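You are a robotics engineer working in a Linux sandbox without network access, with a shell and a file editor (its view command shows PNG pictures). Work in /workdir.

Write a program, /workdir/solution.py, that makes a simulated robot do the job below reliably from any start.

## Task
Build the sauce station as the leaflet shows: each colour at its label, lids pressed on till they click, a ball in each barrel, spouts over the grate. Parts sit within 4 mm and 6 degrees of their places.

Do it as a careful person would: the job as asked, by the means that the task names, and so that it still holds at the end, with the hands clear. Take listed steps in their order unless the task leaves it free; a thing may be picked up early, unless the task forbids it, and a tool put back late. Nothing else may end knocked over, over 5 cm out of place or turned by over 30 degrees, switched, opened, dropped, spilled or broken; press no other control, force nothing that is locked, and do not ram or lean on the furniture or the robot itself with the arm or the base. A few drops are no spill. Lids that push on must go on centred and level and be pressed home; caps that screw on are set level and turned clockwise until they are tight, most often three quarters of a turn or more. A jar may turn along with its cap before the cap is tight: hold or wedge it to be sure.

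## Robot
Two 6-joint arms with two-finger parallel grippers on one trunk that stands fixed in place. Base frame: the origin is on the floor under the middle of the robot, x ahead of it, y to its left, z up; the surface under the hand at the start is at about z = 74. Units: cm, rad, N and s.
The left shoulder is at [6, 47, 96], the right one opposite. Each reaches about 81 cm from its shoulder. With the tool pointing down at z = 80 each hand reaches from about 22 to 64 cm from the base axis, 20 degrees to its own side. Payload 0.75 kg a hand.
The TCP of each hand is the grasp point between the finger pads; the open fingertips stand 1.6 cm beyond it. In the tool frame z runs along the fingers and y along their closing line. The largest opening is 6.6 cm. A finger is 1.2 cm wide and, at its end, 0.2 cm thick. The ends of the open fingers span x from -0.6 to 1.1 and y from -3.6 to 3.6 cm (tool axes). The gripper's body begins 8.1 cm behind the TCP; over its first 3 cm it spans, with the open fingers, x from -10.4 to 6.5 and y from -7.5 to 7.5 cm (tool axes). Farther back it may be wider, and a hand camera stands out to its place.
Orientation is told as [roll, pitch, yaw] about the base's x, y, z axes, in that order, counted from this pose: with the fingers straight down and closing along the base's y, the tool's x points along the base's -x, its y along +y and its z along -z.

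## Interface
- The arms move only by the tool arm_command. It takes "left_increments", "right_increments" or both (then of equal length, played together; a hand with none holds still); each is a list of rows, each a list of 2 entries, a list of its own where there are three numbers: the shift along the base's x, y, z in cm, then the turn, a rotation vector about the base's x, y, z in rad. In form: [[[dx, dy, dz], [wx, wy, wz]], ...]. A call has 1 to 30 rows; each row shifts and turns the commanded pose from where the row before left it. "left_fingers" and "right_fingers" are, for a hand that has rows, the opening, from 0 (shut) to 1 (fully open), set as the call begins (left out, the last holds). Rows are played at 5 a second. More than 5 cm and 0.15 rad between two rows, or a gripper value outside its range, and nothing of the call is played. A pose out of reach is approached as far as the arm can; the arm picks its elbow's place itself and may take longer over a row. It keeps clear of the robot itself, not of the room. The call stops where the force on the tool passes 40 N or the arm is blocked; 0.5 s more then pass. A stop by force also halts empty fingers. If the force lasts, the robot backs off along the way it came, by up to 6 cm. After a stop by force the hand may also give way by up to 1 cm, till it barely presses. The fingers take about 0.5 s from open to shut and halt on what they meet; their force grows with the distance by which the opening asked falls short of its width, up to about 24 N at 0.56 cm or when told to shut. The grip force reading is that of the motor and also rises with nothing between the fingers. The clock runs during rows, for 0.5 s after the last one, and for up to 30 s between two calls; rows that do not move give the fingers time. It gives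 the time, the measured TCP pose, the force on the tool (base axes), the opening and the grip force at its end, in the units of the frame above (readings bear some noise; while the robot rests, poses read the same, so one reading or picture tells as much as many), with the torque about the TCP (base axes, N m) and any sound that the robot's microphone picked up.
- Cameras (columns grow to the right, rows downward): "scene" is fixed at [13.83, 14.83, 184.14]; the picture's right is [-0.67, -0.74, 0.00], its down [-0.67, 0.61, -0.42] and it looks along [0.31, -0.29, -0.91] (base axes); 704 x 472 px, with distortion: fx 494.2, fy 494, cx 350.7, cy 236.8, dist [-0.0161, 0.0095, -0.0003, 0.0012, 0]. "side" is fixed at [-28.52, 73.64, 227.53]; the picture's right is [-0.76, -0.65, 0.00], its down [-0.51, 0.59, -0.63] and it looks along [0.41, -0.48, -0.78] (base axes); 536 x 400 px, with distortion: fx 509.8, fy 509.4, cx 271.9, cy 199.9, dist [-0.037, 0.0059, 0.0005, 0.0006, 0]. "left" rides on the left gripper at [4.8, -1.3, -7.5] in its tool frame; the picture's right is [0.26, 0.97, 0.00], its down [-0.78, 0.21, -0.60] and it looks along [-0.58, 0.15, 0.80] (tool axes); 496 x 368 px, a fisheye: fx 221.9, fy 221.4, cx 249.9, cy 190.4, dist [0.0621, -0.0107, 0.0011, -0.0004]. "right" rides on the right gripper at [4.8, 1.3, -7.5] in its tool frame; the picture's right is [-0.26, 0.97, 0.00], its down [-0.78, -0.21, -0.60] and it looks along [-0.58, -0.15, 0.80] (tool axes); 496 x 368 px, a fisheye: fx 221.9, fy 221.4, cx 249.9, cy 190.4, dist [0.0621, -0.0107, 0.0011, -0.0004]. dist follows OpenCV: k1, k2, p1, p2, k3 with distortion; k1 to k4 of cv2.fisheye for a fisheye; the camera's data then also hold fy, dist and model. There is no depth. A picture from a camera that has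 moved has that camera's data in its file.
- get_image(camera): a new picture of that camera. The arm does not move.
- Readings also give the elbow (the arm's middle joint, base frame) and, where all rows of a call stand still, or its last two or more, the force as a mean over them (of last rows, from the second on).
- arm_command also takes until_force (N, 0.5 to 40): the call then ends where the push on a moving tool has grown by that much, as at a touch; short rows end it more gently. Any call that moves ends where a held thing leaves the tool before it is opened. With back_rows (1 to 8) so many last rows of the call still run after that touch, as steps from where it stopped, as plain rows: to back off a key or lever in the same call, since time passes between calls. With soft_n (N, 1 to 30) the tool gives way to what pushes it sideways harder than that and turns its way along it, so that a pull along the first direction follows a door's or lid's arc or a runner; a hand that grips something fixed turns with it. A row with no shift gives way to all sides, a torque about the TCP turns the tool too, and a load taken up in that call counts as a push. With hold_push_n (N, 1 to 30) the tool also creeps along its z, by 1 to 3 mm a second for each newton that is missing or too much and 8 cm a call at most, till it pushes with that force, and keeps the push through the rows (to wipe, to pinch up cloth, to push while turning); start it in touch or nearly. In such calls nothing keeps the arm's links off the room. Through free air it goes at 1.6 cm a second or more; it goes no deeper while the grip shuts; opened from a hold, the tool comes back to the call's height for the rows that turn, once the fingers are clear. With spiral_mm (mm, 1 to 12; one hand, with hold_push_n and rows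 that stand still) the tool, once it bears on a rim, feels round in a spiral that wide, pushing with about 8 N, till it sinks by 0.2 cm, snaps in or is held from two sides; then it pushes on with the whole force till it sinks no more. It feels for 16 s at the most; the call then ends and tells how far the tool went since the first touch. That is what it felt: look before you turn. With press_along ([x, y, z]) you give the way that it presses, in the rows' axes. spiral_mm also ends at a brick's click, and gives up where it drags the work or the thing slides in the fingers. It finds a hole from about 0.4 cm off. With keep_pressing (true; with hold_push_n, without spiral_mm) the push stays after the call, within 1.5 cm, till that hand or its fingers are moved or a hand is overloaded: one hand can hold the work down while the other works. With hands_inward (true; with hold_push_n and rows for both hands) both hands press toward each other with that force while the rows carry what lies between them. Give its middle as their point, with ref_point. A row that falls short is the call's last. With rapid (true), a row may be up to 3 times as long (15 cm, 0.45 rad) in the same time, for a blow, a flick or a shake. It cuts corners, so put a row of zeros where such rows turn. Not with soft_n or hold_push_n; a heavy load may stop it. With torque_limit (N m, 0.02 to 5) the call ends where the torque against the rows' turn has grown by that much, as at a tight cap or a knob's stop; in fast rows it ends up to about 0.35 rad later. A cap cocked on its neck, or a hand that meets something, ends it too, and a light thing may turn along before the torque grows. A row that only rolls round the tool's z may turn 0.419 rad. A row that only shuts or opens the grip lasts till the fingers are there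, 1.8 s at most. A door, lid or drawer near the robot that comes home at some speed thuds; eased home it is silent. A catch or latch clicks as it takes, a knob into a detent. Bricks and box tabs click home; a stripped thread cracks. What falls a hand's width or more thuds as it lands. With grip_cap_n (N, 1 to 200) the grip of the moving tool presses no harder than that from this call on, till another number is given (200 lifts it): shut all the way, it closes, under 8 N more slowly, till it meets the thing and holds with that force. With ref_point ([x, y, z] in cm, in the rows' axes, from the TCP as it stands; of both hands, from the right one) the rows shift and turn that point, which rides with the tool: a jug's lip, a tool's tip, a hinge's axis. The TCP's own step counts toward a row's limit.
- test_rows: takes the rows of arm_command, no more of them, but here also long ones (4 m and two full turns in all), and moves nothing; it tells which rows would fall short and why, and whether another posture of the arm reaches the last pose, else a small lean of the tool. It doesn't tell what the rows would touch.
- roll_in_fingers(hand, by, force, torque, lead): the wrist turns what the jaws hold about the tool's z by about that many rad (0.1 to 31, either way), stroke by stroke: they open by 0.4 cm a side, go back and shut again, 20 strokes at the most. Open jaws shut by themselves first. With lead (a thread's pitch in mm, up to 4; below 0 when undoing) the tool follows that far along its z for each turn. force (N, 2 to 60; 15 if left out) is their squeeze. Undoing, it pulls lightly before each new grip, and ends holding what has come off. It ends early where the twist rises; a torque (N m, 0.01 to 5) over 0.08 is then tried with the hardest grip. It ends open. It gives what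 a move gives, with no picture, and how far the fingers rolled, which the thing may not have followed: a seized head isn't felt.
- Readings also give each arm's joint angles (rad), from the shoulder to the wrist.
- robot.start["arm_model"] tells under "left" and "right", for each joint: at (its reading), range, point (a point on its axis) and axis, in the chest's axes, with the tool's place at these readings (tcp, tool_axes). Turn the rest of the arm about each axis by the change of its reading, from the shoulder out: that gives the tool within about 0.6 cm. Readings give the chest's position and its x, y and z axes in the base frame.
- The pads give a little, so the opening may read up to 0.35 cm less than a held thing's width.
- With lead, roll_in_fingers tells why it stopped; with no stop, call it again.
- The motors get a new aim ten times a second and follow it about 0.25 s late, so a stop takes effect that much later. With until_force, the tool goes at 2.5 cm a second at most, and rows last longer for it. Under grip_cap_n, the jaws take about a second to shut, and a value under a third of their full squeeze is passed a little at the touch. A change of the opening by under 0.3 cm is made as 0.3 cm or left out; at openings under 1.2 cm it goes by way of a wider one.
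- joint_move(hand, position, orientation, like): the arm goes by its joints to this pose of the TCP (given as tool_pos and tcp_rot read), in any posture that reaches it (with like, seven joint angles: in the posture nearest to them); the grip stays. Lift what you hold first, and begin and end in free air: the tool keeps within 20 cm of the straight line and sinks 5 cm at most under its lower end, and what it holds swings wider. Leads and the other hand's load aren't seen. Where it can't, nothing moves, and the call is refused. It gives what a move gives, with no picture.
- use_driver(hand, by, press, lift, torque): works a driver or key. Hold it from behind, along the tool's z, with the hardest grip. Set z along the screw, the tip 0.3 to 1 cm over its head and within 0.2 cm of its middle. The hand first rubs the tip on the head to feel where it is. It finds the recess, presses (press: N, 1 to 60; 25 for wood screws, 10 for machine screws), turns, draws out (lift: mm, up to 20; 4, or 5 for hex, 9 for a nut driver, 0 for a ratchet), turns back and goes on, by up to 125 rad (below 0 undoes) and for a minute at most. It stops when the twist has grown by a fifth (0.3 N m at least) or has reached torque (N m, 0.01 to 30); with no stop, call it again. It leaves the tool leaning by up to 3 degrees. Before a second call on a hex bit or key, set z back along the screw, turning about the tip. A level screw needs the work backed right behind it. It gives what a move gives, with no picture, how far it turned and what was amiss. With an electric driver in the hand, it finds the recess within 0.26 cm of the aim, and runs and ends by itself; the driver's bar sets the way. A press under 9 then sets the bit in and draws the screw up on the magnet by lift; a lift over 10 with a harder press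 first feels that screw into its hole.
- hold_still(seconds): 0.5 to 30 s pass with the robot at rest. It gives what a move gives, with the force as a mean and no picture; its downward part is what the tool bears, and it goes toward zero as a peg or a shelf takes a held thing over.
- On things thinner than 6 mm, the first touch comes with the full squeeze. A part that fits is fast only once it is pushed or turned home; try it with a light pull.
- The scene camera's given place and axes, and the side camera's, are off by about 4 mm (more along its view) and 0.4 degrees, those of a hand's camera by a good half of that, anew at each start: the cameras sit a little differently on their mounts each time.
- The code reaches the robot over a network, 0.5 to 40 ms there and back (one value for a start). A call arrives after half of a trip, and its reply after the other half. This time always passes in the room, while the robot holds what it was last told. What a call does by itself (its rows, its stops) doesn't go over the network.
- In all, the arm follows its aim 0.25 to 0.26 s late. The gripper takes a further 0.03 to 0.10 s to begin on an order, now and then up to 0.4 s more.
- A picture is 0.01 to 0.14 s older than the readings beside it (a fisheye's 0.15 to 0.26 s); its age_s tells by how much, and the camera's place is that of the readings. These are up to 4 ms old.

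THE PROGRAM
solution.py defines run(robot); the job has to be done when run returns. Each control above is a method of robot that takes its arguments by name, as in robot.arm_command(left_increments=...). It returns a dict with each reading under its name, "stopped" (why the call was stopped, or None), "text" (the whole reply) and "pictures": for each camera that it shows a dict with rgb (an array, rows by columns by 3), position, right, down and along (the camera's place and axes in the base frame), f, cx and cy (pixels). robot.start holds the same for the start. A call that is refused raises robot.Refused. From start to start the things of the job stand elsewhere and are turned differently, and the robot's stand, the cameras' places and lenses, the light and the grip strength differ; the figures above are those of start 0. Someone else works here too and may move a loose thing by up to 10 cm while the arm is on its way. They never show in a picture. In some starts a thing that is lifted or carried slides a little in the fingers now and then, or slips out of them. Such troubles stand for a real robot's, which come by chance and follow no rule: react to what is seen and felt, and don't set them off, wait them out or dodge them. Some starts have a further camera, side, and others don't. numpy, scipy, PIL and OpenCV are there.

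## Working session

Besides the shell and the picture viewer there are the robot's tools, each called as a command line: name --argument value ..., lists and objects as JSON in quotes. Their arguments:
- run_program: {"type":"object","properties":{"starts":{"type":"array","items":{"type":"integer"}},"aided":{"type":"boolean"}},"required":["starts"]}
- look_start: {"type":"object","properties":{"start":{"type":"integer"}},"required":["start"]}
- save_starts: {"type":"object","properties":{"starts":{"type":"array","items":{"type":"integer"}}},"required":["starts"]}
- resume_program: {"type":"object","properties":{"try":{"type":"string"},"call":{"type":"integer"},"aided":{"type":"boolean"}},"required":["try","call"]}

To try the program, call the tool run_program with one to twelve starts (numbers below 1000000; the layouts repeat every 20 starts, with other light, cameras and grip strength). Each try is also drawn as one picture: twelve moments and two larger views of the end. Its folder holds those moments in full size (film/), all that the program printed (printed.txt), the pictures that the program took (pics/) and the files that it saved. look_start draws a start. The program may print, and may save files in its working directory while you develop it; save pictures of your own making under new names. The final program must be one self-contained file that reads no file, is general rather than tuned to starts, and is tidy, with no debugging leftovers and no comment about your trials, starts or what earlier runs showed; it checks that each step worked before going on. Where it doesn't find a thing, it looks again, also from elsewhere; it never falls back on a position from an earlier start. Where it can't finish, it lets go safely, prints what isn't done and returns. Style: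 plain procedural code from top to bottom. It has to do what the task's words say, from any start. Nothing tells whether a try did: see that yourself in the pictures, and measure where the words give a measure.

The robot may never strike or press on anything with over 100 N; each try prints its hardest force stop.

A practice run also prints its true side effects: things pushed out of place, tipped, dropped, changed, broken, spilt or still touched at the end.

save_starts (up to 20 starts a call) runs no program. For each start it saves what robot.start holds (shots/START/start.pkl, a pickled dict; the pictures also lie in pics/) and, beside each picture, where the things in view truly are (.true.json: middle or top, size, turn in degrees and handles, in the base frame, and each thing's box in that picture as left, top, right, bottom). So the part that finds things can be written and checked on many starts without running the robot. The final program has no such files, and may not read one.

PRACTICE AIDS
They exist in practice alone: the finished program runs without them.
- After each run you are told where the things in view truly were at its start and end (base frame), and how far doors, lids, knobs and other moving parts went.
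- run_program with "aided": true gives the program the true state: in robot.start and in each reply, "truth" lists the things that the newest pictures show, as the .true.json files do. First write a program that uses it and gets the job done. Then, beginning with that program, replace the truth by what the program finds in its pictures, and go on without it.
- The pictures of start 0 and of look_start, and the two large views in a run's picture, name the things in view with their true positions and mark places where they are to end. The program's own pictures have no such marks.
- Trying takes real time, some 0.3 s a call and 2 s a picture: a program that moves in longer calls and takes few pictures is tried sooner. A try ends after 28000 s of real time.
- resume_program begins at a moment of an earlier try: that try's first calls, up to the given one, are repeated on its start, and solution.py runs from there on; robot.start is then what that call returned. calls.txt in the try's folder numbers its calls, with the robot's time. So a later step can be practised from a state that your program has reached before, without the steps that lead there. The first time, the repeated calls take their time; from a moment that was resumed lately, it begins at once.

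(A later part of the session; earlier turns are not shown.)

```bash
cd /workdir; cat src/d_vision.py src/e_motion.py
```

```text
# ---------------------------------------------------------------- seeing

def project(view, points):
    """Pixels of points that are given in the camera's frame."""
    x, y, z, k = points[..., 0], points[..., 1], points[..., 2], view["dist"]
    if view["model"] == "fisheye":
        r = np.sqrt(x * x + y * y) + 1e-9
        angle = np.arctan2(r, z)
        square = angle * angle
        scale = angle * (1 + square * (k[0] + square * (k[1] + square * (k[2] + square * k[3])))) / r
        u, v = x * scale, y * scale
    else:
        x, y = x / z, y / z
        square = x * x + y * y
        scale = 1 + square * (k[0] + square * (k[1] + square * k[4]))
        u = x * scale + 2 * k[2] * x * y + k[3] * (square + 2 * x * x)
        v = y * scale + 2 * k[3] * x * y + k[2] * (square + 2 * y * y)
    return np.stack([view["f"] * u + view["cx"], view["fy"] * v + view["cy"]], -1)


def sample(image, pixels, mode=cv2.INTER_LINEAR):
    return cv2.remap(image, np.asarray(pixels, np.float32), None, mode)


def with_edges(view, image):
    """The view with this smoothed picture, its noise and a map of its edges' directions."""
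    grid = np.dstack(np.meshgrid(np.arange(image.shape[1]), np.arange(image.shape[0]))).astype(np.float32)
    gx, gy = cv2.Sobel(image, -1, 1, 0, scale=0.125), cv2.Sobel(image, -1, 0, 1, scale=0.125)
    doubled = np.dstack([(gx * gx - gy * gy).sum(2), (2 * gx * gy).sum(2)])
    strength = np.sqrt(np.hypot(doubled[..., 0], doubled[..., 1])) + 1e-6
    angle = np.arctan2(doubled[..., 1], doubled[..., 0]) / 2
    across = np.dstack([np.cos(angle), np.sin(angle)])
    crest = (strength >= sample(strength, grid + across)) & (strength > sample(strength, grid - across))
    view = dict(view, image=image, maps={}, noise=max(0.7, float(np.percentile(strength[view["usable"] > 0], 40))))
    view["edges"] = doubled * (crest * view["usable"] * trust(view, strength) / strength ** 2)[..., None].astype(np.float32)
    return view


def prepare(picture, camera):
    rgb = picture["rgb"].astype(np.float32) + 8
    usable = np.zeros(rgb.shape[:2], np.uint8)
    usable[4:-4, 4:-4] = 1
    if picture["model"] == "fisheye":
        rows, columns = np.indices(usable.shape)
        usable[np.hypot(columns - picture["cx"], rows - picture["cy"]) > 1.1 * picture["f"]] = 0
    view = dict(picture, camera=camera + " camera", dist=[float(k) for k in picture["dist"]], usable=usable)
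    return with_edges(view, cv2.GaussianBlur(16 * np.sqrt(rgb), (0, 0), 0.7))


def layer(view, name):
    """The picture in which to look for a thing: a loose ball stands out best by its hue alone."""
    if NODES[name]["kind"] != "ball" or NODES[name]["parent"] in HANDS:
        return view
    if "hues" not in view:
        logs = np.log(cv2.GaussianBlur(view["rgb"].astype(np.float32) + 8, (0, 0), 1.0))
        view["hues"] = with_edges(view, 400 * (logs - logs.mean(2, keepdims=True)))
    return view["hues"]


def trust(view, strength):
    excess = np.maximum(strength - 2 * view["noise"], 0)
    return excess / (excess + 3)


def outline(kind, eye):
    """Points and tangents of a shape's edges as seen from a point, all in the shape's frame."""
    edges = SHAPES[kind]["edges"]
    points, tangents, radius = edges[:, :3], edges[:, 3:6], edges[:, 6:]
    if kind == "ball":
        middle = points.mean(0)
        facing = Rotation.align_vectors([eye - middle], [(0, 0, 1)])[0].as_matrix()
        return middle + (points - middle) @ facing.T, tangents @ facing.T
    axis, sight = unit(tangents), eye - points
    sight = sight - axis * (sight * axis).sum(1, keepdims=True)
    lead = np.minimum(radius / (np.linalg.norm(sight, axis=1, keepdims=True) + 1e-9), 0.99)
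    return points + radius * (lead * unit(sight) + np.sqrt(1 - lead ** 2) * np.cross(axis, unit(sight))), tangents


def behind(kind, points, eye, margin):
    """Which points a shape's solids hide from the eye, all in the shape's frame."""
    ray = eye - points
    ray[abs(ray) < 1e-9] = 1e-9
    hidden = np.zeros(len(points), bool)
    for low, high in SHAPES[kind]["boxes"]:
        a, b = (low - margin - points) / ray, (high + margin - points) / ray
        hidden |= np.minimum(np.maximum(a, b).min(1), 1) > np.maximum(np.minimum(a, b).max(1), 0)
    for x, y, r, low, high in SHAPES[kind]["cylinders"]:
        a, b, off = (low - margin - points[:, 2]) / ray[:, 2], (high + margin - points[:, 2]) / ray[:, 2], points[:, :2] - (x, y)
        square, cross = (ray[:, :2] ** 2).sum(1), (off * ray[:, :2]).sum(1)
        root = np.sqrt(np.maximum(cross ** 2 - square * ((off ** 2).sum(1) - (r + margin) ** 2), 0))
        hidden |= (np.minimum(np.minimum(np.maximum(a, b), (root - cross) / square), 1)
                   > np.maximum(np.maximum(np.minimum(a, b), -(root + cross) / square), 0))
    for x, y, r, z in SHAPES[kind]["mouths"]:
        exits = points[:, :2] + ray[:, :2] * ((z - points[:, 2]) / ray[:, 2])[:, None]
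        hidden &= (np.hypot(*(points[:, :2] - (x, y)).T) > r) | (np.hypot(*(exits - (x, y)).T) > r) | (eye[2] < z)
    return hidden


def robot_balls(hand, joints=None, width=None):
    """One arm and its gripper as balls in the base frame."""
    joints = (ARMS[hand]["joints"] if joints is None else joints) + NODES[hand + " joints"]["pose"]
    balls = hand_balls(hand, ARMS[hand]["width"] if width is None else width)
    return np.r_[np.c_[apply(forward(hand, joints)[0] @ NODES[hand]["pose"], balls[:, :3]), balls[:, 3]], arm_balls(hand, joints)]


def things():
    return [name for name, node in NODES.items() if node["kind"] and name not in HANDS and not node["lost"]]


def unblocked(eye, points, owners, balls):
    """Which points of the base frame neither these balls nor the other things hide from an eye."""
    reach = np.linalg.norm(points - eye, axis=1, keepdims=True)
    along = (points - eye) / reach @ (balls[:, :3] - eye).T
    hit = (((balls[:, :3] - eye) ** 2).sum(1) - along ** 2 < (balls[:, 3] + 0.12) ** 2) & (along < reach) & (along > 0)
    seen = ~hit.any(1) | np.isin(owners, HANDS)
    for name in things():
        test = np.nonzero(seen & (owners != name))[0]
        into = inverse(where(name))
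        seen[test] = ~behind(NODES[name]["kind"], apply(into, points[test]), apply(into, eye), -0.02)
    return seen


def in_sight(view, points, owners):
    """Which points of the base frame show in the picture."""
    camera = where(view["camera"])
    local = apply(inverse(camera), points)
    seen = local[:, 2] > 0.3 * np.linalg.norm(local, axis=1)
    if seen.any():
        seen[seen] = sample(view["usable"], project(view, local[seen])[None], cv2.INTER_NEAREST)[0] > 0
    balls = np.vstack([robot_balls(hand) for hand in HANDS])
    balls = balls[apply(inverse(camera), balls[:, :3])[:, 2] > balls[:, 3]]
    seen[seen] = unblocked(camera[:3, 3], points[seen], owners[seen], balls)
    return seen


def own_outline(name, eye):
    """A thing's edges that it does not hide itself, from an eye in its frame: points, tangents, groups."""
    kind = NODES[name]["kind"]
    points, tangents = outline(kind, eye)
    keep = np.ones(len(points), bool) if kind in ("ball", "spring") else ~behind(kind, points, eye, -0.03)
    return points[keep], tangents[keep], SHAPES[kind]["group"][keep]


def visible_edges(view, names):
    """For each thing that shows, its visible edges in its own frame."""
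    eye, frames = where(view["camera"])[:3, 3], {name: where(name) for name in names}
    found = {name: own_outline(name, apply(inverse(frames[name]), eye)) for name in names}
    owners = np.repeat(names, [len(found[name][0]) for name in names])
    seen = in_sight(view, np.vstack([apply(frames[name], found[name][0]) for name in names]), owners)
    return {name: [part[seen[owners == name]] for part in found[name]] for name in names if seen[owners == name].sum() >= 6}


def rate(view, points, tangents, frames, blur):
    """For many poses in the camera's frame: how much of these edges the picture shows, from -1 to 1."""
    if blur not in view["maps"]:
        view["maps"][blur] = np.clip(cv2.GaussianBlur(view["edges"], (0, 0), blur) * blur * 2.5, -1, 1)
    points, tangents, scores = points.astype(np.float32), tangents.astype(np.float32), []
    for part in np.array_split(frames.astype(np.float32), 1 + len(frames) * len(points) // 40000):
        turns = part[:, :3, :3].transpose(0, 2, 1)
        places = points @ turns + part[:, None, :3, 3]
        pixels = project(view, places)
        run = project(view, places + tangents @ turns) - pixels
        du, dv, edges = run[..., 0], run[..., 1], sample(view["maps"][blur], pixels)
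        length = np.sqrt(du * du + dv * dv) + 1e-6
        weight = np.minimum(length, 4)
        match = (edges[..., 0] * (dv * dv - du * du) - edges[..., 1] * 2 * du * dv) / length ** 2
        scores.append((weight * np.maximum(match, -0.2)).sum(1) / weight.sum(1))
    return np.concatenate(scores)


def best_step(view, points, tangents, frame, cov, blurs):
    """The step of a pose, drawn with this covariance, that best lays the edges on the picture's."""
    keep = RANDOM.permutation(len(points))[:260]
    values, vectors = np.linalg.eigh(cov)
    root = vectors * np.sqrt(np.maximum(values, 0))
    draws = RANDOM.normal(size=(900, 6)) * 1.2
    draws[0] = 0
    for blur in blurs:
        scores = rate(view, points[keep], tangents[keep], frame @ nudges(draws @ root.T), blur) - 0.003 * (draws ** 2).sum(1)
        best = draws[np.argsort(-scores)[:30]]
        picks = RANDOM.integers(30, size=(2, 420))
        draws = np.r_[best, best[np.minimum(*picks)] + 0.6 * RANDOM.normal(size=(420, 30)) @ (best - best.mean(0)) / np.sqrt(30)]
    return root @ best[:4].mean(0)


def relative(view, name):
    """A thing's pose in the camera's frame, and the matrix from the filter's errors to steps of that pose."""
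    (camera, camera_twist), (frame, twist) = locate(view["camera"]), locate(name)
    twist, back = twist - camera_twist, frame[:3, :3].T
    return inverse(camera) @ frame, np.r_[back @ (twist[:3] + np.cross(twist[3:].T, frame[:3, 3]).T), back @ twist[3:]]


def edge_rows(view, frame, points, tangents):
    """Pixels, normals and weights of edge points, and how a step of the pose moves them across the edge."""
    places = apply(frame, points)
    pixels = project(view, places)
    slopes = np.stack([(project(view, places + 1e-3 * axis) - pixels) * 1e3 for axis in frame[:3, :3].T], -1)
    run = np.einsum("nij,nj->ni", slopes, tangents)
    normals = unit(run[:, ::-1] * (1, -1))
    across = np.einsum("ni,nij->nj", normals, slopes)
    return pixels, normals, np.minimum(np.linalg.norm(run, axis=1) / 4, 1), np.c_[across, np.cross(points, across)]


def edge_offsets(view, pixels, normals, sigma):
    """How far along its normal the likeliest edge lies from each pixel, and the trust in that edge."""
    offsets = np.arange(-2.5 * sigma - 1.5, 2.5 * sigma + 1.6, 0.5)
    spots = pixels[:, None] + offsets[:, None] * normals[:, None]
    left, middle, right = (sample(view["image"], spots + side * (normals[:, None, ::-1] * (1, -1))) for side in (-1.3, 0, 1.3))
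    profile = (left + middle + right) / 3
    slope = np.linalg.norm(profile[:, 2:] - profile[:, :-2], axis=2)
    askew = np.linalg.norm(left - right, axis=2)[:, 2:-2] / 2.6
    before, peak, after = slope[:, :-2], slope[:, 1:-1], slope[:, 2:]
    worth = (peak >= before) * (peak > after) * trust(view, 1.3 * peak) * (askew < 0.6 * peak + 0.5)
    pick = (np.arange(len(pixels)), (worth * np.exp(-0.5 * (offsets[2:-2] / (1.5 * sigma)) ** 2)).argmax(1))
    fine = 0.25 * (before - after)[pick] / np.minimum((before - 2 * peak + after)[pick], -1e-6)
    return offsets[2:-2][pick[1]] + np.clip(fine, -0.25, 0.25), worth[pick]


def evidence(view, frame, edges, sigma):
    """What a thing's edges tell of its pose: information matrix and vector, share found, amount in view."""
    points, tangents, groups = edges
    pixels, normals, weights, rows = edge_rows(view, frame, points, tangents)
    offsets, worth = edge_offsets(view, pixels, normals, sigma)
    found = (weights * (worth > 0.1) * (abs(offsets) < 1.1)).sum() / weights.sum()
    sure = weights * worth / (1 + (offsets / (1.5 * sigma)) ** 2) ** 2 / (0.5 ** 2 + sigma ** 2)
    both = np.c_[rows, offsets]
    gram = both.T @ (sure[:, None] * both)
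    for group in np.unique(groups):
        member = groups == group
        common, bias = sure[member] @ both[member], 0.2 ** 2 + (0.02 * np.linalg.norm(rows[member, :3], axis=1).mean()) ** 2
        gram -= np.outer(common, common) / (sure[member].sum() + 1 / bias)
    return gram[:6, :6], gram[:6, 6], found, weights.sum()


def pixel_doubt(view, frame, edges, cov):
    rows = edge_rows(view, frame, *edges[:2])[3]
    return np.sqrt(((rows @ cov) * rows).sum(1).mean())


def blurs_for(doubt):
    return (6, 4, 4, 2.5, 2.5, 1.5, 1.5) if doubt > 8 else (2.5, 2.5, 1.5, 1.5) if doubt > 3.5 else (1.5, 1.5, 1)


def observe(view, names=None):
    """Fits the things' edges and updates the filter; gives for each the share and amount of its edges found."""
    names, own = list(names or things()), NODES[view["camera"]]["parent"]
    if own and ARMS[own]["width"] > FULL_WIDTH - 0.06 and not carried(own):
        names.append(own)
    cov, total = FILTER["cov"], np.zeros(len(FILTER["cov"]))
    seen = visible_edges(view, names)
    standing = [name for name in seen if not any(rides_on(name, hand) for hand in HANDS)]

    # Coarse search: first for the camera against all that stands, then for each thing that is still in doubt.
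    rough = cov
    leader = sorted(standing, key=lambda name: -len(seen[name][0]))[:1]
    for name, together in [(name, standing) for name in leader] + [(name, [n for n in seen if rides_on(n, name)]) for name in seen]:
        frame, link = relative(view, name)
        local_cov = link @ rough @ link.T
        doubt = pixel_doubt(view, frame, seen[name], local_cov)
        if doubt > 1.5:
            moves = [inverse(frame) @ relative(view, member)[0] for member in together]
            points = np.vstack([apply(move, seen[member][0]) for move, member in zip(moves, together)])
            tangents = np.vstack([seen[member][1] @ move[:3, :3].T for move, member in zip(moves, together)])
            step = best_step(layer(view, name), points, tangents, frame, local_cov, blurs_for(doubt))
            rows = edge_rows(view, frame, points, tangents)[3]
            firm = rows.T @ rows / len(rows) * 8
            gain = rough @ link.T @ np.linalg.solve(np.eye(6) + firm @ local_cov, firm)
            if together is not standing and rate(layer(view, name), points, tangents, frame @ nudges(step[None]), 1.5)[0] < 0.2:
                continue
            rough, total = rough - gain @ link @ rough, total + gain @ step
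            correct(gain @ step)
            if doubt > 4:
                seen.update(visible_edges(view, names))

    # Fine fit of all together; a thing whose edges are mostly missing has no say.
    report = {}
    for sigma in (2.0, 1.3, 0.9, 0.7, 0.7):
        if sigma == 0.9:
            seen = visible_edges(view, names)
        info, pull = np.zeros_like(cov), np.zeros(len(cov))
        for name, edges in seen.items():
            frame, link = relative(view, name)
            matrix, vector, found, amount = evidence(layer(view, name), frame, edges, sigma)
            report[name] = (found, amount)
            if sigma > 1 or found > 0.35:
                info, pull = info + link.T @ matrix @ link, pull + link.T @ vector
        after = np.linalg.solve(np.eye(len(cov)) + cov @ info, cov)
        step = after @ (pull + info @ total) - total
        correct(step)
        total = total + step
    FILTER["cov"] = (after + after.T) / 2
    return report


def carried(hand):
    return [name for name in things() if rides_on(name, hand)]




# ---------------------------------------------------------------- moving

# A joint rests off its aim by: a bias, a share of its load, and friction that grows with the load.
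LAG_GUESS = 1e-3 * np.array([[0, 0, 2.3, 0], [3, 2.8, 7, 1.7], [1, 1.3, 3, 1.2], [0, 0, 2.3, 0], [0, 2, 2.5, 0], [0, 0, 2.3, 0]])
LAG_DOUBT = 1e-3 * np.array([[2, 0, 2, 0], [5, 1, 4, 0.6], [4, 1, 3, 0.8], [3, 8, 2, 3], [3, 5, 2, 2], [3, 8, 2, 3]])
STIFFNESS = np.array([150.0, 270.0, 300.0, 85.0, 140.0, 13.0])


class Mishap(Exception):
    """A step did not go as planned."""


def expect(condition, trouble):
    if not condition:
        raise Mishap(trouble)


def joint_torques(hand, joints, point, force):
    """What a force at a point of the hand does to each joint, in N m."""
    _, points, axes = forward(hand, joints)
    return np.cross(axes, point - points) @ force / 100


def lag_terms(hand, joints, way):
    tool, points, axes = forward(hand, joints)
    load = np.zeros(6)
    for joint_count, weight, middle in ((2, 8, (points[1] + 2 * points[2]) / 3), (3, 7, (points[2] + points[3]) / 2),
                                        (6, 8, apply(tool, (-1, 0, -12)))):
        load[:joint_count] -= weight / 100 * np.cross(axes, middle - points)[:joint_count, 2]
    return np.c_[np.ones(6), load, -way, -way * abs(load)]


def expected_lag(hand, joints, way):
    return (lag_terms(hand, joints, way) * ARMS[hand]["lag"]).sum(1)


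def learn_lag(hand, way, distance):
    arm = ARMS[hand]
    arm["lag cov"][:, 0, 0] += (3e-4 + 1e-4 * min(distance, 20)) ** 2
    terms = lag_terms(hand, arm["joints"], way)
    for j in np.nonzero(way)[0]:
        link = arm["lag cov"][j] @ terms[j]
        gain = link / (terms[j] @ link + 4e-3 ** 2)
        surprise = arm["joints"][j] - arm["aim"][j] - terms[j] @ arm["lag"][j]
        arm["lag"][j] += gain * np.clip(surprise, -0.015, 0.015)
        arm["lag cov"][j] -= np.outer(gain, link)


def joints_for(hand, tool):
    """The readings at which the tool truly has this pose; None where the arm cannot work."""
    joints = backward(hand, tool @ inverse(NODES[hand]["pose"]))
    if joints is None:
        return None
    joints = joints - NODES[hand + " joints"]["pose"]
    return joints if (joints > JOINT_LOW).all() and (joints < JOINT_HIGH).all() else None


def posture(hand, tool):
    joints = joints_for(hand, tool)
    expect(joints is not None, "a pose is out of reach")
    return joints


def straight_path(hand, start, goal, step):
    """Joint angles along a straight line of the tool."""
    shift, turn = goal[:3, 3] - start[:3, 3], turn_between(start, goal)
    count = int(np.ceil(max(np.linalg.norm(shift), 30 * np.linalg.norm(turn), 1e-6) / step))
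    return [posture(hand, pose(start[:3, 3] + part * shift, Rotation.from_rotvec(part * turn).as_matrix() @ start[:3, :3]))
            for part in np.arange(1, count + 1) / count]


def swing_path(start, goal, step=3.0):
    """Joint angles on a straight line of the joints, eased at both ends."""
    count = 1 + int(np.linalg.norm((goal - start) * [60, 50, 40, 25, 25, 25]) * 1.3 / step)
    parts = np.arange(1, count + 1) / count
    return [start + (goal - start) * (part - 0.8 * np.sin(2 * np.pi * part) / (2 * np.pi)) for part in parts]


def sync(robot, hand):
    """Gives the arm a known aim where it stands, from which later rows are counted."""
    arm = ARMS[hand]
    arm["aim"] = arm["joints"] - expected_lag(hand, arm["joints"], np.zeros(6))
    tool = forward(hand, arm["aim"])[0]
    try:
        take_readings(robot.joint_move(hand=hand, position=tool[:3, 3].tolist(),
                                       orientation=Rotation.from_matrix(tool[:3, :3] @ TOOL_DOWN).as_euler("xyz").tolist(),
                                       like=np.insert(arm["aim"] * JOINT_SIGNS[hand], 2, 0).tolist()))
    except robot.Refused:
        note("sync refused")  #dev
        arm["aim"] = arm["joints"]
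    renew_slack(hand, 20)


def play(robot, hand, aims, width=None, rest=2):
    """Sends the joints' aims as rows of the tool."""
    arm, rows = ARMS[hand], []
    last = forward(hand, arm["aim"])[0]
    for aim in aims:
        tool = forward(hand, aim)[0]
        shift, turn = tool[:3, 3] - last[:3, 3], turn_between(last, tool)
        count = 1 + int(max(np.linalg.norm(shift) / 4.9, np.linalg.norm(turn) / 0.145))
        rows += [[(shift / count).tolist(), (turn / count).tolist()]] * count
        last, arm["aim"] = tool, aim
    rows += [[[0, 0, 0], [0, 0, 0]]] * rest
    fingers = {} if width is None else {hand + "_fingers": float(np.clip(width / FULL_WIDTH, 0, 1))}
    for first in range(0, len(rows), 30):
        reply = robot.arm_command(**{hand + "_increments": rows[first:first + 30]}, **fingers)
        take_readings(reply)
        if reply["stopped"]:
            for each in HANDS:
                sync(robot, each)
            raise Mishap(reply["stopped"])


def follow(robot, hand, path, width=None, free=True):
    """Leads the joints along a path, each aim set off by the lag that is expected there."""
    arm = ARMS[hand]
    before, last, way, aims = arm["joints"], arm["joints"], np.zeros(6), []
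    lag = arm["joints"] - arm["aim"]
    for joints in path:
        moving = abs(joints - last) > 4e-4
        way, last = np.where(moving, np.sign(joints - last), way), np.where(moving, joints, last)
        aims.append(joints - np.where(way != 0, expected_lag(hand, joints, way), lag))
    play(robot, hand, aims, width)
    distance = 40 * np.linalg.norm(arm["joints"] - before)
    renew_slack(hand, distance)
    if free:
        steps = np.diff([before] + list(path), axis=0)
        last_run = (steps * np.cumprod((steps * way > -1e-5)[::-1], axis=0)[::-1]).sum(0)
        learn_lag(hand, way * (abs(last_run + arm["joints"] - path[-1]) > 1e-3) * ((last_run + arm["joints"] - path[-1]) * way > 0), distance)


def glide(robot, hand, goal, step=1.5, width=None, free=True):
    follow(robot, hand, straight_path(hand, where(hand), goal, step), width, free)


def settle(robot, hand, goal, point, across, upright=0.3):
    """Brings a point that rides with the tool to where the goal puts it; the joints with little friction do the last of it."""
    for _ in range(5):
        spot, joints = apply(where(hand), point), ARMS[hand]["joints"]
        miss = apply(goal, point) - spot
        if np.hypot(*miss[:2]) > 0.45 or abs(miss[2]) > upright or np.linalg.norm(turn_between(where(hand), goal)) > 0.03:
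            glide(robot, hand, goal, 0.6)
        elif np.hypot(*miss[:2]) > across:
            _, points, axes = forward(hand, joints)
            moves = np.cross(axes, spot - points)[:, :2] * np.array([[1], [0], [0], [1], [1], [0]])
            follow(robot, hand, [joints + moves @ np.linalg.solve(moves.T @ moves + 4 * np.eye(2), miss[:2])])
        else:
            return
```

```bash
cd /workdir; cat src/f_search.py src/g_plan.py
```

```text
# ---------------------------------------------------------------- finding things

COLOURS = {"brown": (0.2, 0.1), "yellow": (0.13, 0.3), "red": (0.5, -0.03)}
STANDING = {"station": spread(0.4, 0, 0, 2), "jar tray": spread(0.4, 0, 0, 2), "pump tray": spread(0.4, 0, 0, 2),
            "grate": spread(0.3, 0.03, 0.1, 1.5), "jar": spread(0.3, 0.03, 0.2, 0), "lid": spread(0.3, 0.03, 0.3, 0),
            "barrel": spread(0.2, 0.03, 1.5, 0), "ball": spread(0.2, 0.05, 0, 0), "spring": spread(0.2, 0.04, 1, 15),
            "plunger": spread(0.2, 0.05, 2, 4)}
LEAST_MATCH = {"station": 0.4, "jar tray": 0.4, "pump tray": 0.35, "grate": 0.36, "jar": 0.42, "lid": 0.42,
               "barrel": 0.4, "ball": 0.28, "spring": 0.3, "plunger": 0.4}
FURNITURE = ("station", "jar tray", "pump tray")
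YAW_STEPS = {"station": np.arange(0, 360, 8), "jar tray": np.arange(-120, -59, 5), "pump tray": np.arange(-120, -59, 5),
             "grate": np.arange(0, 180, 6), "plunger": np.arange(0, 360, 15), "spring": np.arange(0, 360, 90)}


def distance_to(kind, points):
    """How far points, given in a shape's frame, lie outside its solids."""
    distance = np.full(points.shape[:-1], 99.0)
    for low, high in SHAPES[kind]["boxes"]:
        out = np.maximum(low - points, points - high)
        distance = np.minimum(distance, np.linalg.norm(np.maximum(out, 0), axis=-1) + np.minimum(out.max(-1), 0))
    for x, y, r, low, high in SHAPES[kind]["cylinders"]:
        wide, tall = np.hypot(points[..., 0] - x, points[..., 1] - y) - r, np.maximum(low - points[..., 2], points[..., 2] - high)
        distance = np.minimum(distance, np.hypot(np.maximum(wide, 0), np.maximum(tall, 0)) + np.minimum(np.maximum(wide, tall), 0))
    return distance


def middle_of(kind):
    return SHAPES[kind]["edges"][:, :3].mean(0)


def ground(places):
    """The height of the table, tray or station under each place."""
    heights = np.zeros(len(places))
    for name, low, high, height in (
            ("jar tray", (-JAR_TRAY_X, JAR_TRAY_NEAR), (JAR_TRAY_X, JAR_TRAY_FAR), TRAY_FLOOR),
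            ("pump tray", (PUMP_TRAY_LEFT, PUMP_TRAY_NEAR), (PUMP_TRAY_RIGHT, PUMP_TRAY_FAR), TRAY_FLOOR),
            ("station", (-APRON_X, APRON_FRONT), (APRON_X, BLOCK_FRONT), APRON_TOP),
            ("station", (-BLOCK_X, BLOCK_FRONT), (BLOCK_X, BLOCK_BACK), BLOCK_TOP)):
        local = apply(inverse(where(name)), np.c_[places[:, :2], heights])[:, :2]
        heights[((local > low) & (local < high)).all(1)] = height
    return heights + where("table")[2, 3]


def resting_poses(name, centre, reach, step):
    """Poses in which a thing may stand round a place, clear of the other things."""
    kind = NODES[name]["kind"]
    grid = np.dstack(np.meshgrid(*[np.arange(-reach, reach + step, step)] * 2)).reshape(-1, 2)
    places = grid[np.linalg.norm(grid, axis=1) <= reach] + centre[:2]
    part = kind in GRIPS
    places = np.c_[places, ground(places) if part else np.full(len(places), where("table")[2, 3])]
    for other in things() if part else ():
        if other != name and NODES[other]["kind"] in GRIPS and NODES[other]["sure"]:
            middles = apply(inverse(where(other)), places + (0, 0, middle_of(kind)[2]))
            places = places[distance_to(NODES[other]["kind"], middles) > 0.5]
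    frames = np.repeat([flat_pose(0, 0, 0, yaw) for yaw in np.radians(YAW_STEPS.get(kind, [0]))], len(places), 0)
    frames[:, :3, 3] = np.tile(places, (len(frames) // max(len(places), 1), 1))
    return frames


def scan(view, name, frames, blur, count):
    """The most promising of many poses, at least a little apart."""
    camera = where(view["camera"])
    eyes = np.einsum("nji,nj->ni", frames[:, :3, :3], camera[:3, 3] - frames[:, :3, 3])
    _, sides = np.unique(np.round(unit(eyes) * 5) @ (1, 20, 400), return_inverse=True)
    scores = np.zeros(len(frames))
    for side in range(sides.max() + 1):
        points, tangents, _ = own_outline(name, eyes[sides == side].mean(0))
        skip = 1 + len(points) // 90
        scores[sides == side] = rate(layer(view, name), points[::skip], tangents[::skip] * skip, inverse(camera) @ frames[sides == side], blur)
    scores[(frames[:, :3, 3] - camera[:3, 3]) @ camera[:3, 2] < 3] = -1
    best = []
    while len(best) < count and scores.max() > 0.05:
        best.append(frames[scores.argmax()])
        scores[(np.linalg.norm(frames[:, :3, 3] - best[-1][:3, 3], axis=1) < 1.3)
               & (np.einsum("nij,ij->n", frames[:, :3, :3], best[-1][:3, :3]) > 2.7)] = -1
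    return best


def match(view, name):
    """How well the picture shows a thing where it is believed to be; None if too little of it could show."""
    edges = visible_edges(view, [name]).get(name)
    frame = relative(view, name)[0]
    if edges is None or len(edges[0]) < min(60, 0.3 * len(own_outline(name, inverse(frame)[:3, 3])[0])):
        return None
    return float(rate(layer(view, name), *edges[:2], frame[None], 1.3)[0])


def slotted(view):
    """Whether the grate's slots show; its outline alone is much like that of the empty recess."""
    along = np.arange(-11.5, 11.5, 0.1)
    points = apply(where("grate"), np.c_[along, 0 * along, np.full(len(along), GRATE_TOP)])
    seen = in_sight(view, points, np.full(len(points), "grate"))
    if seen.sum() < 60:
        return False
    grey = sample(view["image"], project(view, apply(inverse(where(view["camera"])), points[seen]))[None])[0].mean(1)
    waves = np.convolve(np.diff(grey) * np.exp(2j * np.pi * along[seen][1:]), np.ones(30) / 30, "valid")
    note("slots", np.median(abs(waves)))  #dev
    return np.median(abs(waves)) > 1.5


def pale_disc(view, name):
    """Whether a loose ball's place shows a pale spot whose hue differs from all round it."""
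    middle, hues = apply(relative(view, name)[0], (0, 0, BALL_R)), layer(view, name)["image"]
    rim = ring(view["f"] * BALL_R / np.linalg.norm(middle), 0, 16)[None, :, :2]
    inside, outside = (project(view, middle) + share * rim for share in (0.55, 1.6))
    own = sample(hues, inside)[0].mean(0)
    return (np.percentile(np.linalg.norm(sample(hues, outside)[0] - own, axis=1), 25) > 14 and np.linalg.norm(own) < 110
            and sample(view["image"], inside).mean() > 0.88 * np.median(sample(view["image"], outside).mean(2)))


def genuine(view, name):
    kind = NODES[name]["kind"]
    return slotted(view) if kind == "grate" else pale_disc(view, name) if kind == "ball" else True


def shows(view, name):
    return (match(view, name) or 0) > LEAST_MATCH[NODES[name]["kind"]] and genuine(view, name)


def swing(name, degrees):
    """Allows for a turn of a held part about the place where it is held."""
    node = NODES[name]
    turns = np.eye(3)[:3 if node["kind"] in YAW_STEPS else 0 if node["kind"] == "ball" else 2]
    steps = np.c_[np.cross((0, 0, GRIPS[node["kind"]][0]), turns), turns] * np.radians(degrees)
    FILTER["cov"][node["at"], node["at"]] += steps.T @ steps


def unsettle(name, share=1.0):
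    """Allows that a tray, the station or a held part has been pushed."""
    if name in FURNITURE:
        loosen(name, share * spread(1.0, 0, 0, 4))
    else:
        loosen(name, share * spread(0.35, 0.45, 0, 0))
        swing(name, share * 7)


def turn_to_fit(view, name):
    """Tries every turn of a standing spring or plunger about its own axis."""
    frame, yaws = relative(view, name)[0], np.radians(np.arange(0, 360, 3))
    edges = visible_edges(view, [name]).get(name)
    if edges is None:
        return False
    points, tangents, groups = edges
    keep = groups >= (6 if NODES[name]["kind"] == "plunger" else 0)
    if keep.sum() < 20:
        return False
    scores = rate(view, points[keep], tangents[keep], np.array([frame @ flat_pose(0, 0, 0, yaw) for yaw in yaws]), 1.5)
    if scores.max() < max(scores[[-1, 0, 1]].max() + 0.15, 0.35):
        return False
    note("turned", name, np.degrees(yaws[scores.argmax()]), scores[0], scores.max())  #dev
    put(name, NODES[name]["parent"], NODES[name]["pose"] @ flat_pose(0, 0, 0, yaws[scores.argmax()]), STANDING[NODES[name]["kind"]])
    return True


def look(robot, camera):
    """Takes a picture and fits it; a tray, the station or a held part that does not fit is sought more widely."""
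    view = prepare(robot.get_image(camera=camera)["pictures"][camera], camera)
    for name in FURNITURE:
        unsettle(name, 0.02)
    before, view["report"] = snapshot(), observe(view)
    eye = where(view["camera"])[:3, 3]
    near = [name for name in FURNITURE if np.linalg.norm(apply(where(name), middle_of(name)) - eye) < 36]
    scores = {name: match(view, name) for name in near + carried("left") + carried("right") if NODES[name]["kind"] != "ball"}
    astray = [name for name, score in scores.items() if score is not None and score < LEAST_MATCH[NODES[name]["kind"]]]
    if astray:
        plain = snapshot()
        restore(before)
        for name in astray:
            unsettle(name)
        report = observe(view)
        gain = sum((match(view, name) or 0) - score for name, score in scores.items() if score is not None)
        note("astray", camera, {name: round(scores[name], 2) for name in astray}, gain)  #dev
        if gain > 0.12 and any(shows(view, name) for name in astray):
            view["report"] = report
        else:
            restore(plain)
    note_hues(view)
    return view


def search(view, name, centre, reach, least):
    """Looks for a thing round a place, and moves it there in the filter if it is found."""
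    node, kind = NODES[name], NODES[name]["kind"]
    before = dict(node)
    scale = view["f"] / np.linalg.norm(where(view["camera"])[:3, 3] - centre)
    step = max(0.45, 4.0 / scale) * (1 if kind in GRIPS else 1.5)
    frames, results = resting_poses(name, centre, reach, step), []
    node.update(parent=None, lost=False)
    for frame in scan(view, name, frames, 2.5 if step * scale < 6 else 4, 10):
        node["pose"] = frame
        sigma = STANDING[kind] * [step / 0.5, step / 0.5, 1, 1, 1, 2]
        for blurs in ((2.5, 2.5, 1.5), (1.5, 1.3)):
            edges = visible_edges(view, [name]).get(name)
            if edges:
                change = best_step(layer(view, name), *edges[:2], relative(view, name)[0], np.diag(sigma ** 2), blurs)
                node["pose"] = node["pose"] @ nudges(change[None])[0]
            sigma = sigma / 2
        results.append(((match(view, name) or 0) * genuine(view, name), node["pose"]))
    node.update(before)
    score, frame = max(results, default=(0, None), key=lambda result: (
        result[0] > least, result[0] - (0.02 if kind in GRIPS else 0.005) * np.linalg.norm(result[1][:3, 3] - centre)))
    note("search", name, view["camera"], np.array(sorted([r[0] for r in results])[::-1][:4]), None if frame is None else frame[:3, 3])  #dev
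    if score > least:
        if kind == "grate" and frame[:3, 0] @ where(name)[:3, 0] < 0:
            frame = frame @ flat_pose(0, 0, 0, np.pi)
        HUES.pop(name, None)
        put(name, "table", inverse(where("table")) @ frame, STANDING[kind])
        node["sure"] = True
    return score > least


def is_loose(name):
    """Whether a thing is a part that is neither held nor built in."""
    return NODES[name]["kind"] in GRIPS and not any(rides_on(name, carrier) for carrier in HANDS + ("station",))


def review(view):
    """Checks the loose parts that a near picture should show, and looks round for those that it does not."""
    eye, missing, changed = where(view["camera"])[:3, 3], [], []
    for name in filter(is_loose, things()):
        kind = NODES[name]["kind"]
        if np.linalg.norm(where(name)[:3, 3] - eye) < 45 and match(view, name) is not None:
            if kind in ("spring", "plunger") and turn_to_fit(view, name):
                changed.append(name)
            NODES[name]["sure"] = shows(view, name)
            if not NODES[name]["sure"]:
                note("missing", name, match(view, name))  #dev
                missing.append(name)
    changed += [name for name in missing if search(view, name, where(name)[:3, 3], 12, LEAST_MATCH[NODES[name]["kind"]] + 0.1)]
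    if changed:
        view["report"].update(observe(view, sorted(set(changed))))
        note_hues(view)


def hue(view, name, points):
    """Redness and yellowness of those points of a thing that show; None if too few do."""
    points = apply(where(name), points)
    points = points[in_sight(view, points, np.full(len(points), name))]
    if len(points) < 5:
        return None
    red, green, blue = np.median(sample(view["rgb"], project(view, apply(inverse(where(view["camera"])), points))[None])[0], 0)
    return np.array([red - green, green - blue]) / (red + green + blue + 15)


def note_hues(view):
    """Collects the colours of the jars, lids, plungers and labels that the picture shows."""
    for name, (found, _) in view["report"].items():
        kind, eye = NODES[name]["kind"], inverse(relative(view, name)[0])[:3, 3]
        spots = {}
        if kind == "jar":
            spots[name] = [(*(JAR_R * spin(2, angle) @ unit(eye * (1, 1, 0)))[:2], z) for angle in (-0.6, 0, 0.6) for z in (7, 7.7, 8.4, 9.1)]
        elif kind in ("lid", "plunger"):
            spots[name] = ring(2.05, LID_TOP, 16)[:, :3] if kind == "lid" else ring(0.9, HEAD_TOP, 12)[:, :3]
        elif kind == "station" and unit(eye)[1] < -0.25:
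            spots = {f"label {i}": [((i - 1) * HOLE_PITCH + x, BLOCK_FRONT, z) for x in np.linspace(-2.6, 2.6, 6) for z in (4.1, 5.4)]
                     for i in range(3)}
        for key, points in spots.items():
            seen = hue(view, name, points) if found > 0.55 else None
            if seen is not None:
                HUES.setdefault(key, []).append(seen)


def by_colour(kind):
    """Which of three things has which colour, with allowance for the cameras' cast."""
    def misfit(names):
        off = np.array([np.median(HUES[name], 0) - hue for name, hue in zip(names, COLOURS.values()) if name in HUES])
        return ((off - 0.7 * off.mean(0)) ** 2).sum() if len(off) else 0
    return dict(zip(COLOURS, min(permutations(f"{kind} {i}" for i in range(3)), key=misfit)))


def lay_out_kit():
    """The first guess for each part is the place that its tray has for it."""
    for i, side in enumerate((-1, 0, 1)):
        for kind, tray, x, y, lift in (
                ("ball", "jar tray", side * SEAT_PITCH, 0, 0.07), ("lid", "jar tray", side * 8.7, 8.8, 0), ("jar", "jar tray", side * 8.7, 19, 0),
                ("spring", "pump tray", 0.3 + side * 6.4, -7.5, 0), ("barrel", "pump tray", side * SOCKET_PITCH, 0, 0),
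                ("plunger", "pump tray", side * SOCKET_PITCH, ROD_SOCKET_Y, 0)):
            put(f"{kind} {i}", tray, flat_pose(x, y, TRAY_FLOOR + lift), STANDING[kind], kind)
    put("grate", "pump tray", flat_pose(13.9, 3, TRAY_FLOOR, np.pi / 2), STANDING["grate"], "grate")


def find_furniture(view):
    """Finds the two trays and the station in a picture of the scene camera."""
    for name, centre, reach in (("jar tray", (38, 22), 24), ("pump tray", (45, -34), 24), ("station", (48, -4), 26)):
        put(name, "table", flat_pose(*centre), STANDING[name], name)
        NODES[name]["lost"] = True
        if not search(view, name, np.array([*centre, TABLE_Z]), reach, 0.3):
            return False
    return True


# ---------------------------------------------------------------- planning

# Where a part is held: the height on the part, the depth along the fingers, and the part's width there.
GRIPS = {"grate": (1.3, 1.05, 2 * GRATE_Y), "jar": (8.4, 0.3, 2 * JAR_R), "lid": (1.2, 0.9, 2 * LID_R),
         "barrel": (11.4, 0.9, 2 * NECK_R), "ball": (BALL_R, 1.3, 2 * BALL_R),
         "spring": (3.6, 0.6, 2 * (COIL_R + WIRE_R)), "plunger": (8.5, 0.7, 2 * HEAD_R)}
FINGER_MIDDLE = 0.3
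TILTS, AROUND = np.radians(np.arange(0, 56, 5)), np.radians(np.arange(0, 360, 10))
# The leaflet behind the pump tray and the wall beside it, in that tray's frame.
SHAPES["surroundings"] = shape([line((0, 0, 0), (0, 0, 1), 1)], [((-20, 24, 0), (25, 55, 12)), ((-20, 28, 0), (25, 55, 32)),
                                                                ((29, -15, 0), (60, 55, 99))])


def true_pose(hand, joints):
    return forward(hand, joints + NODES[hand + " joints"]["pose"])[0] @ NODES[hand]["pose"]


def loaded_balls(hand, postures, width=None):
    """For each posture the arm, the gripper and what it carries, as balls."""
    balls = np.array([robot_balls(hand, joints, width) for joints in postures])
    for name in carried(hand):
        edges = SHAPES[NODES[name]["kind"]]["edges"][::4]
        load = [np.c_[apply(true_pose(hand, joints) @ NODES[name]["pose"], edges[:, :3]), edges[:, 6]] for joints in postures]
        balls = np.concatenate([balls, load], 1)
    return balls


def clearances(hand, postures, width=None, partner=None, loaded=True):
    """For each obstacle, how near each posture comes to it; partner holds the other arm's postures."""
    balls = loaded_balls(hand, postures, width) if loaded else np.array([robot_balls(hand, joints, width) for joints in postures])
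    middles, sizes = balls[..., :3], balls[..., 3]
    gaps = {"table": (middles[..., 2] - sizes).min(1) - where("table")[2, 3] - TRAY_FLOOR}
    solids = [(name, NODES[name]["kind"], name) for name in things() if not rides_on(name, hand) and not rides_on(name, OTHER[hand])]
    for name, kind, frame in solids + [("surroundings", "surroundings", "pump tray")]:
        gaps[name] = (distance_to(kind, apply(inverse(where(frame)), middles)) - sizes).min(1)
    others = loaded_balls(OTHER[hand], partner or [ARMS[OTHER[hand]]["joints"]]).reshape(-1, 4)
    gaps[OTHER[hand]] = np.array([(cdist(row[:, :3], others[:, :3]) - row[:, 3:] - others[:, 3]).min() for row in balls]) - 2
    return gaps


def least(gaps):
    return np.min(list(gaps.values()), 0)


def strain(joints):
    """A cost that grows as the arm nears the ends of its range."""
    room = np.minimum(joints - JOINT_LOW, JOINT_HIGH - joints)
    return 2 * (np.maximum(1 - room / (0.3, 0.2, 0.35, 0.5, 0.35, 0.5), 0) ** 2).sum() + 0.25 * joints[3] ** 2


def raised(hand, joints, height):
    """The posture with the tool higher, and drawn in where the arm would not reach."""
    tool = true_pose(hand, joints)
    inward = unit((SHOULDER[hand] - tool[:3, 3]) * (1, 1, 0))
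    for back in np.linspace(0, 5, 26) ** 2:
        higher = joints_for(hand, shifted(tool, back * inward + (0, 0, height)))
        if higher is not None:
            return higher
    return joints


def rise(robot, hand, height, width=None):
    follow(robot, hand, [raised(hand, ARMS[hand]["joints"], part) for part in np.linspace(0, height, int(height) + 2)[1:]], width, False)


def route(hand, goal, width):
    """A path of the joints to a posture: up, across and down, as low as leaves room all the way."""
    start, best = ARMS[hand]["joints"], (-np.inf, None)
    ends = least(clearances(hand, [start, goal], width))
    for up, down in sorted(product((0, 4, 8, 13, 20), repeat=2), key=sum):
        first, last = raised(hand, start, up) if up else start, raised(hand, goal, down) if down else goal
        legs = [swing_path(start, first, 2.2) if up else [], swing_path(first, last), swing_path(last, goal, 2.2) if down else []]
        path = sum(legs, [])
        places = np.array([forward(hand, joints)[0][:3, 3] for joints in path])
        aside = [np.linalg.norm((places - forward(hand, end)[0][:3, 3])[:, :2], axis=1) for end in (start, goal)]
        wanted = np.minimum(np.minimum(ends[0] + 0.3 * aside[0], ends[1] + 0.3 * aside[1]), 3) - 0.25
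        spare = (least(clearances(hand, path, width)) - wanted).min()
        if spare > best[0]:
            best = (spare, path)
        if spare > 0:
            break
    if best[0] < 0: note("tight route", hand, best[0], ends, {k: round(float(v.min()), 1) for k, v in clearances(hand, best[1], width).items() if v.min() < 1})  #dev
    return best[1]


def travel(robot, hand, goal, width=None):
    widest = None if width is None else max(width, ARMS[hand]["width"])
    follow(robot, hand, route(hand, goal, widest), width)


def home(hand):
    return joints_for(hand, pose(SHOULDER[hand] + (24, 3 * np.sign(SHOULDER[hand][1]), 10), tool_turn(0, 0.1)))


def grip_on(kind, tilt, azimuth, along=0.0):
    """The tool's pose in a part's frame."""
    height, depth, _ = GRIPS[kind]
    turn = tool_turn(azimuth, tilt)
    return pose((along, 0, height) - turn @ (FINGER_MIDDLE, 0, depth), turn)


def opening(kind, room):
    return min(GRIPS[kind][2] + 2 * room, FULL_WIDTH)


def posture_costs(hand, tools, width, lifts):
    """How awkward each tool pose is, with the way up from it; infinite where it cannot be had."""
    costs, postures, owners = np.full(len(tools), np.inf), [], []
    for index, tool in enumerate(tools):
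        aside = wrap(yaw_of(tool @ pose(turn=TOOL_DOWN)) - bearing(hand, tool[:3, 3]))
        column = [joints_for(hand, shifted(tool, (0, 0, lift))) for lift in lifts] if abs(aside) < 1.9 else [None]
        if all(joints is not None for joints in column):
            costs[index] = max(map(strain, column)) + 0.6 * aside ** 2
            postures, owners = postures + column[:2], owners + [index] * 2
    if postures:
        gaps = clearances(hand, postures, width, [home(OTHER[hand])], loaded=False)
        crowding = sum(3 * np.maximum(1.4 - gap, 0) ** 2 * (0.3 if name == "table" else 1) for name, gap in gaps.items())
        np.add.at(costs, owners, np.where(least(gaps) < 0.02, np.inf, crowding) * np.tile((1, 0.3), len(owners) // 2))
    return costs


def plan_grip(hand, name, goal, rise):
    """The grip, in the part's frame, that suits both the part's place and its goal; with its cost."""
    kind, here = NODES[name]["kind"], where(name)
    if kind == "grate":
        ways, around = np.array(list(product(TILTS - 0.35, (-2.5, -1.2, 0, 1.2, 2.5)))), (0, np.pi)
    else:
        ways, around = np.c_[TILTS, 0 * TILTS], AROUND
    grips = [grip_on(kind, tilt, azimuth, along * np.cos(azimuth)) for tilt, along in ways for azimuth in around]
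    picks = posture_costs(hand, [here @ grip for grip in grips], opening(kind, 0.8), (0, 2.5, 5)).reshape(len(ways), -1)
    places = posture_costs(hand, [goal @ grip for grip in grips], opening(kind, 0.4), (0, 2.5, rise)).reshape(len(ways), -1)
    costs = picks + (places if kind == "plunger" else places.min() if kind == "ball" else places.min(1, keepdims=True))
    if kind == "plunger":
        costs += np.where(abs(np.sin(AROUND)) < 0.6, np.inf, 2 * np.cos(AROUND) ** 2)
    costs += ((ways - (0.4 * (kind not in ("grate", "ball")), 0)) ** 2 @ (12 if kind == "ball" else 2, 0.15))[:, None]
    return grips[costs.argmin()], costs.min()


def eye_pose(hand, target, azimuth, down, distance):
    """The tool pose from which the hand's camera looks at a point from below the fingertips."""
    turn, ray = tool_turn(azimuth, 1.08 - down), spin(2, azimuth) @ (np.cos(down), 0, -np.sin(down))
    return pose(target - distance * ray - turn @ NODES[hand + " camera"]["pose"][:3, 3], turn)


def viewpoint(hand, points, down, distance, azimuth=None, partner=None):
    """The posture that best shows these points, from about so steeply, so far and in this direction."""
    target, options = points.mean(0), []
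    azimuth = bearing(hand, target) if azimuth is None else azimuth
    for aside, steeper, farther in product(np.radians(np.arange(-60, 61, 15)), (-0.17, 0, 0.17, 0.35), (0, 4, 8, 14, 22)):
        way = bearing(hand, target) + aside
        tool = eye_pose(hand, target, way, down + steeper, distance + farther)
        joints = joints_for(hand, tool)
        if joints is not None:
            options.append((strain(joints) + 1.5 * wrap(way - azimuth) ** 2 + 8 * steeper ** 2 + 0.15 * farther, joints, tool))
    if not options:
        return None
    options.sort(key=lambda option: option[0])
    gaps = least(clearances(hand, [joints for _, joints, _ in options], FULL_WIDTH, (partner or []) + [ARMS[OTHER[hand]]["joints"]]))
    screen, best = robot_balls(OTHER[hand], partner[0] if partner else None), (np.inf, None)
    for (cost, joints, tool), gap in zip(options, gaps):
        cost += 0.5 * max(3 - gap, 0) ** 2
        if gap > 1.2 and cost < best[0]:
            cost += 6 * (~unblocked(apply(tool, NODES[hand + " camera"]["pose"][:3, 3]), points, np.full(len(points), ""), screen)).mean()
            best = min(best, (cost, joints), key=lambda pair: pair[0])
    return best[1]


def show(robot, hand, points, down, distance, azimuth=None, partner=None):
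    """Takes a picture of these points from a good place; None if there is none."""
    joints = viewpoint(hand, points, down, distance, azimuth, partner)
    if joints is None:
        note("no viewpoint", hand)  #dev
        return None
    travel(robot, hand, joints, FULL_WIDTH)
    return look(robot, hand)


def overview(robot):
    """A picture of the scene camera with both hands out of the way."""
    for hand in HANDS:
        travel(robot, hand, home(hand))
    return prepare(robot.get_image(camera="scene")["pictures"]["scene"], "scene")
```

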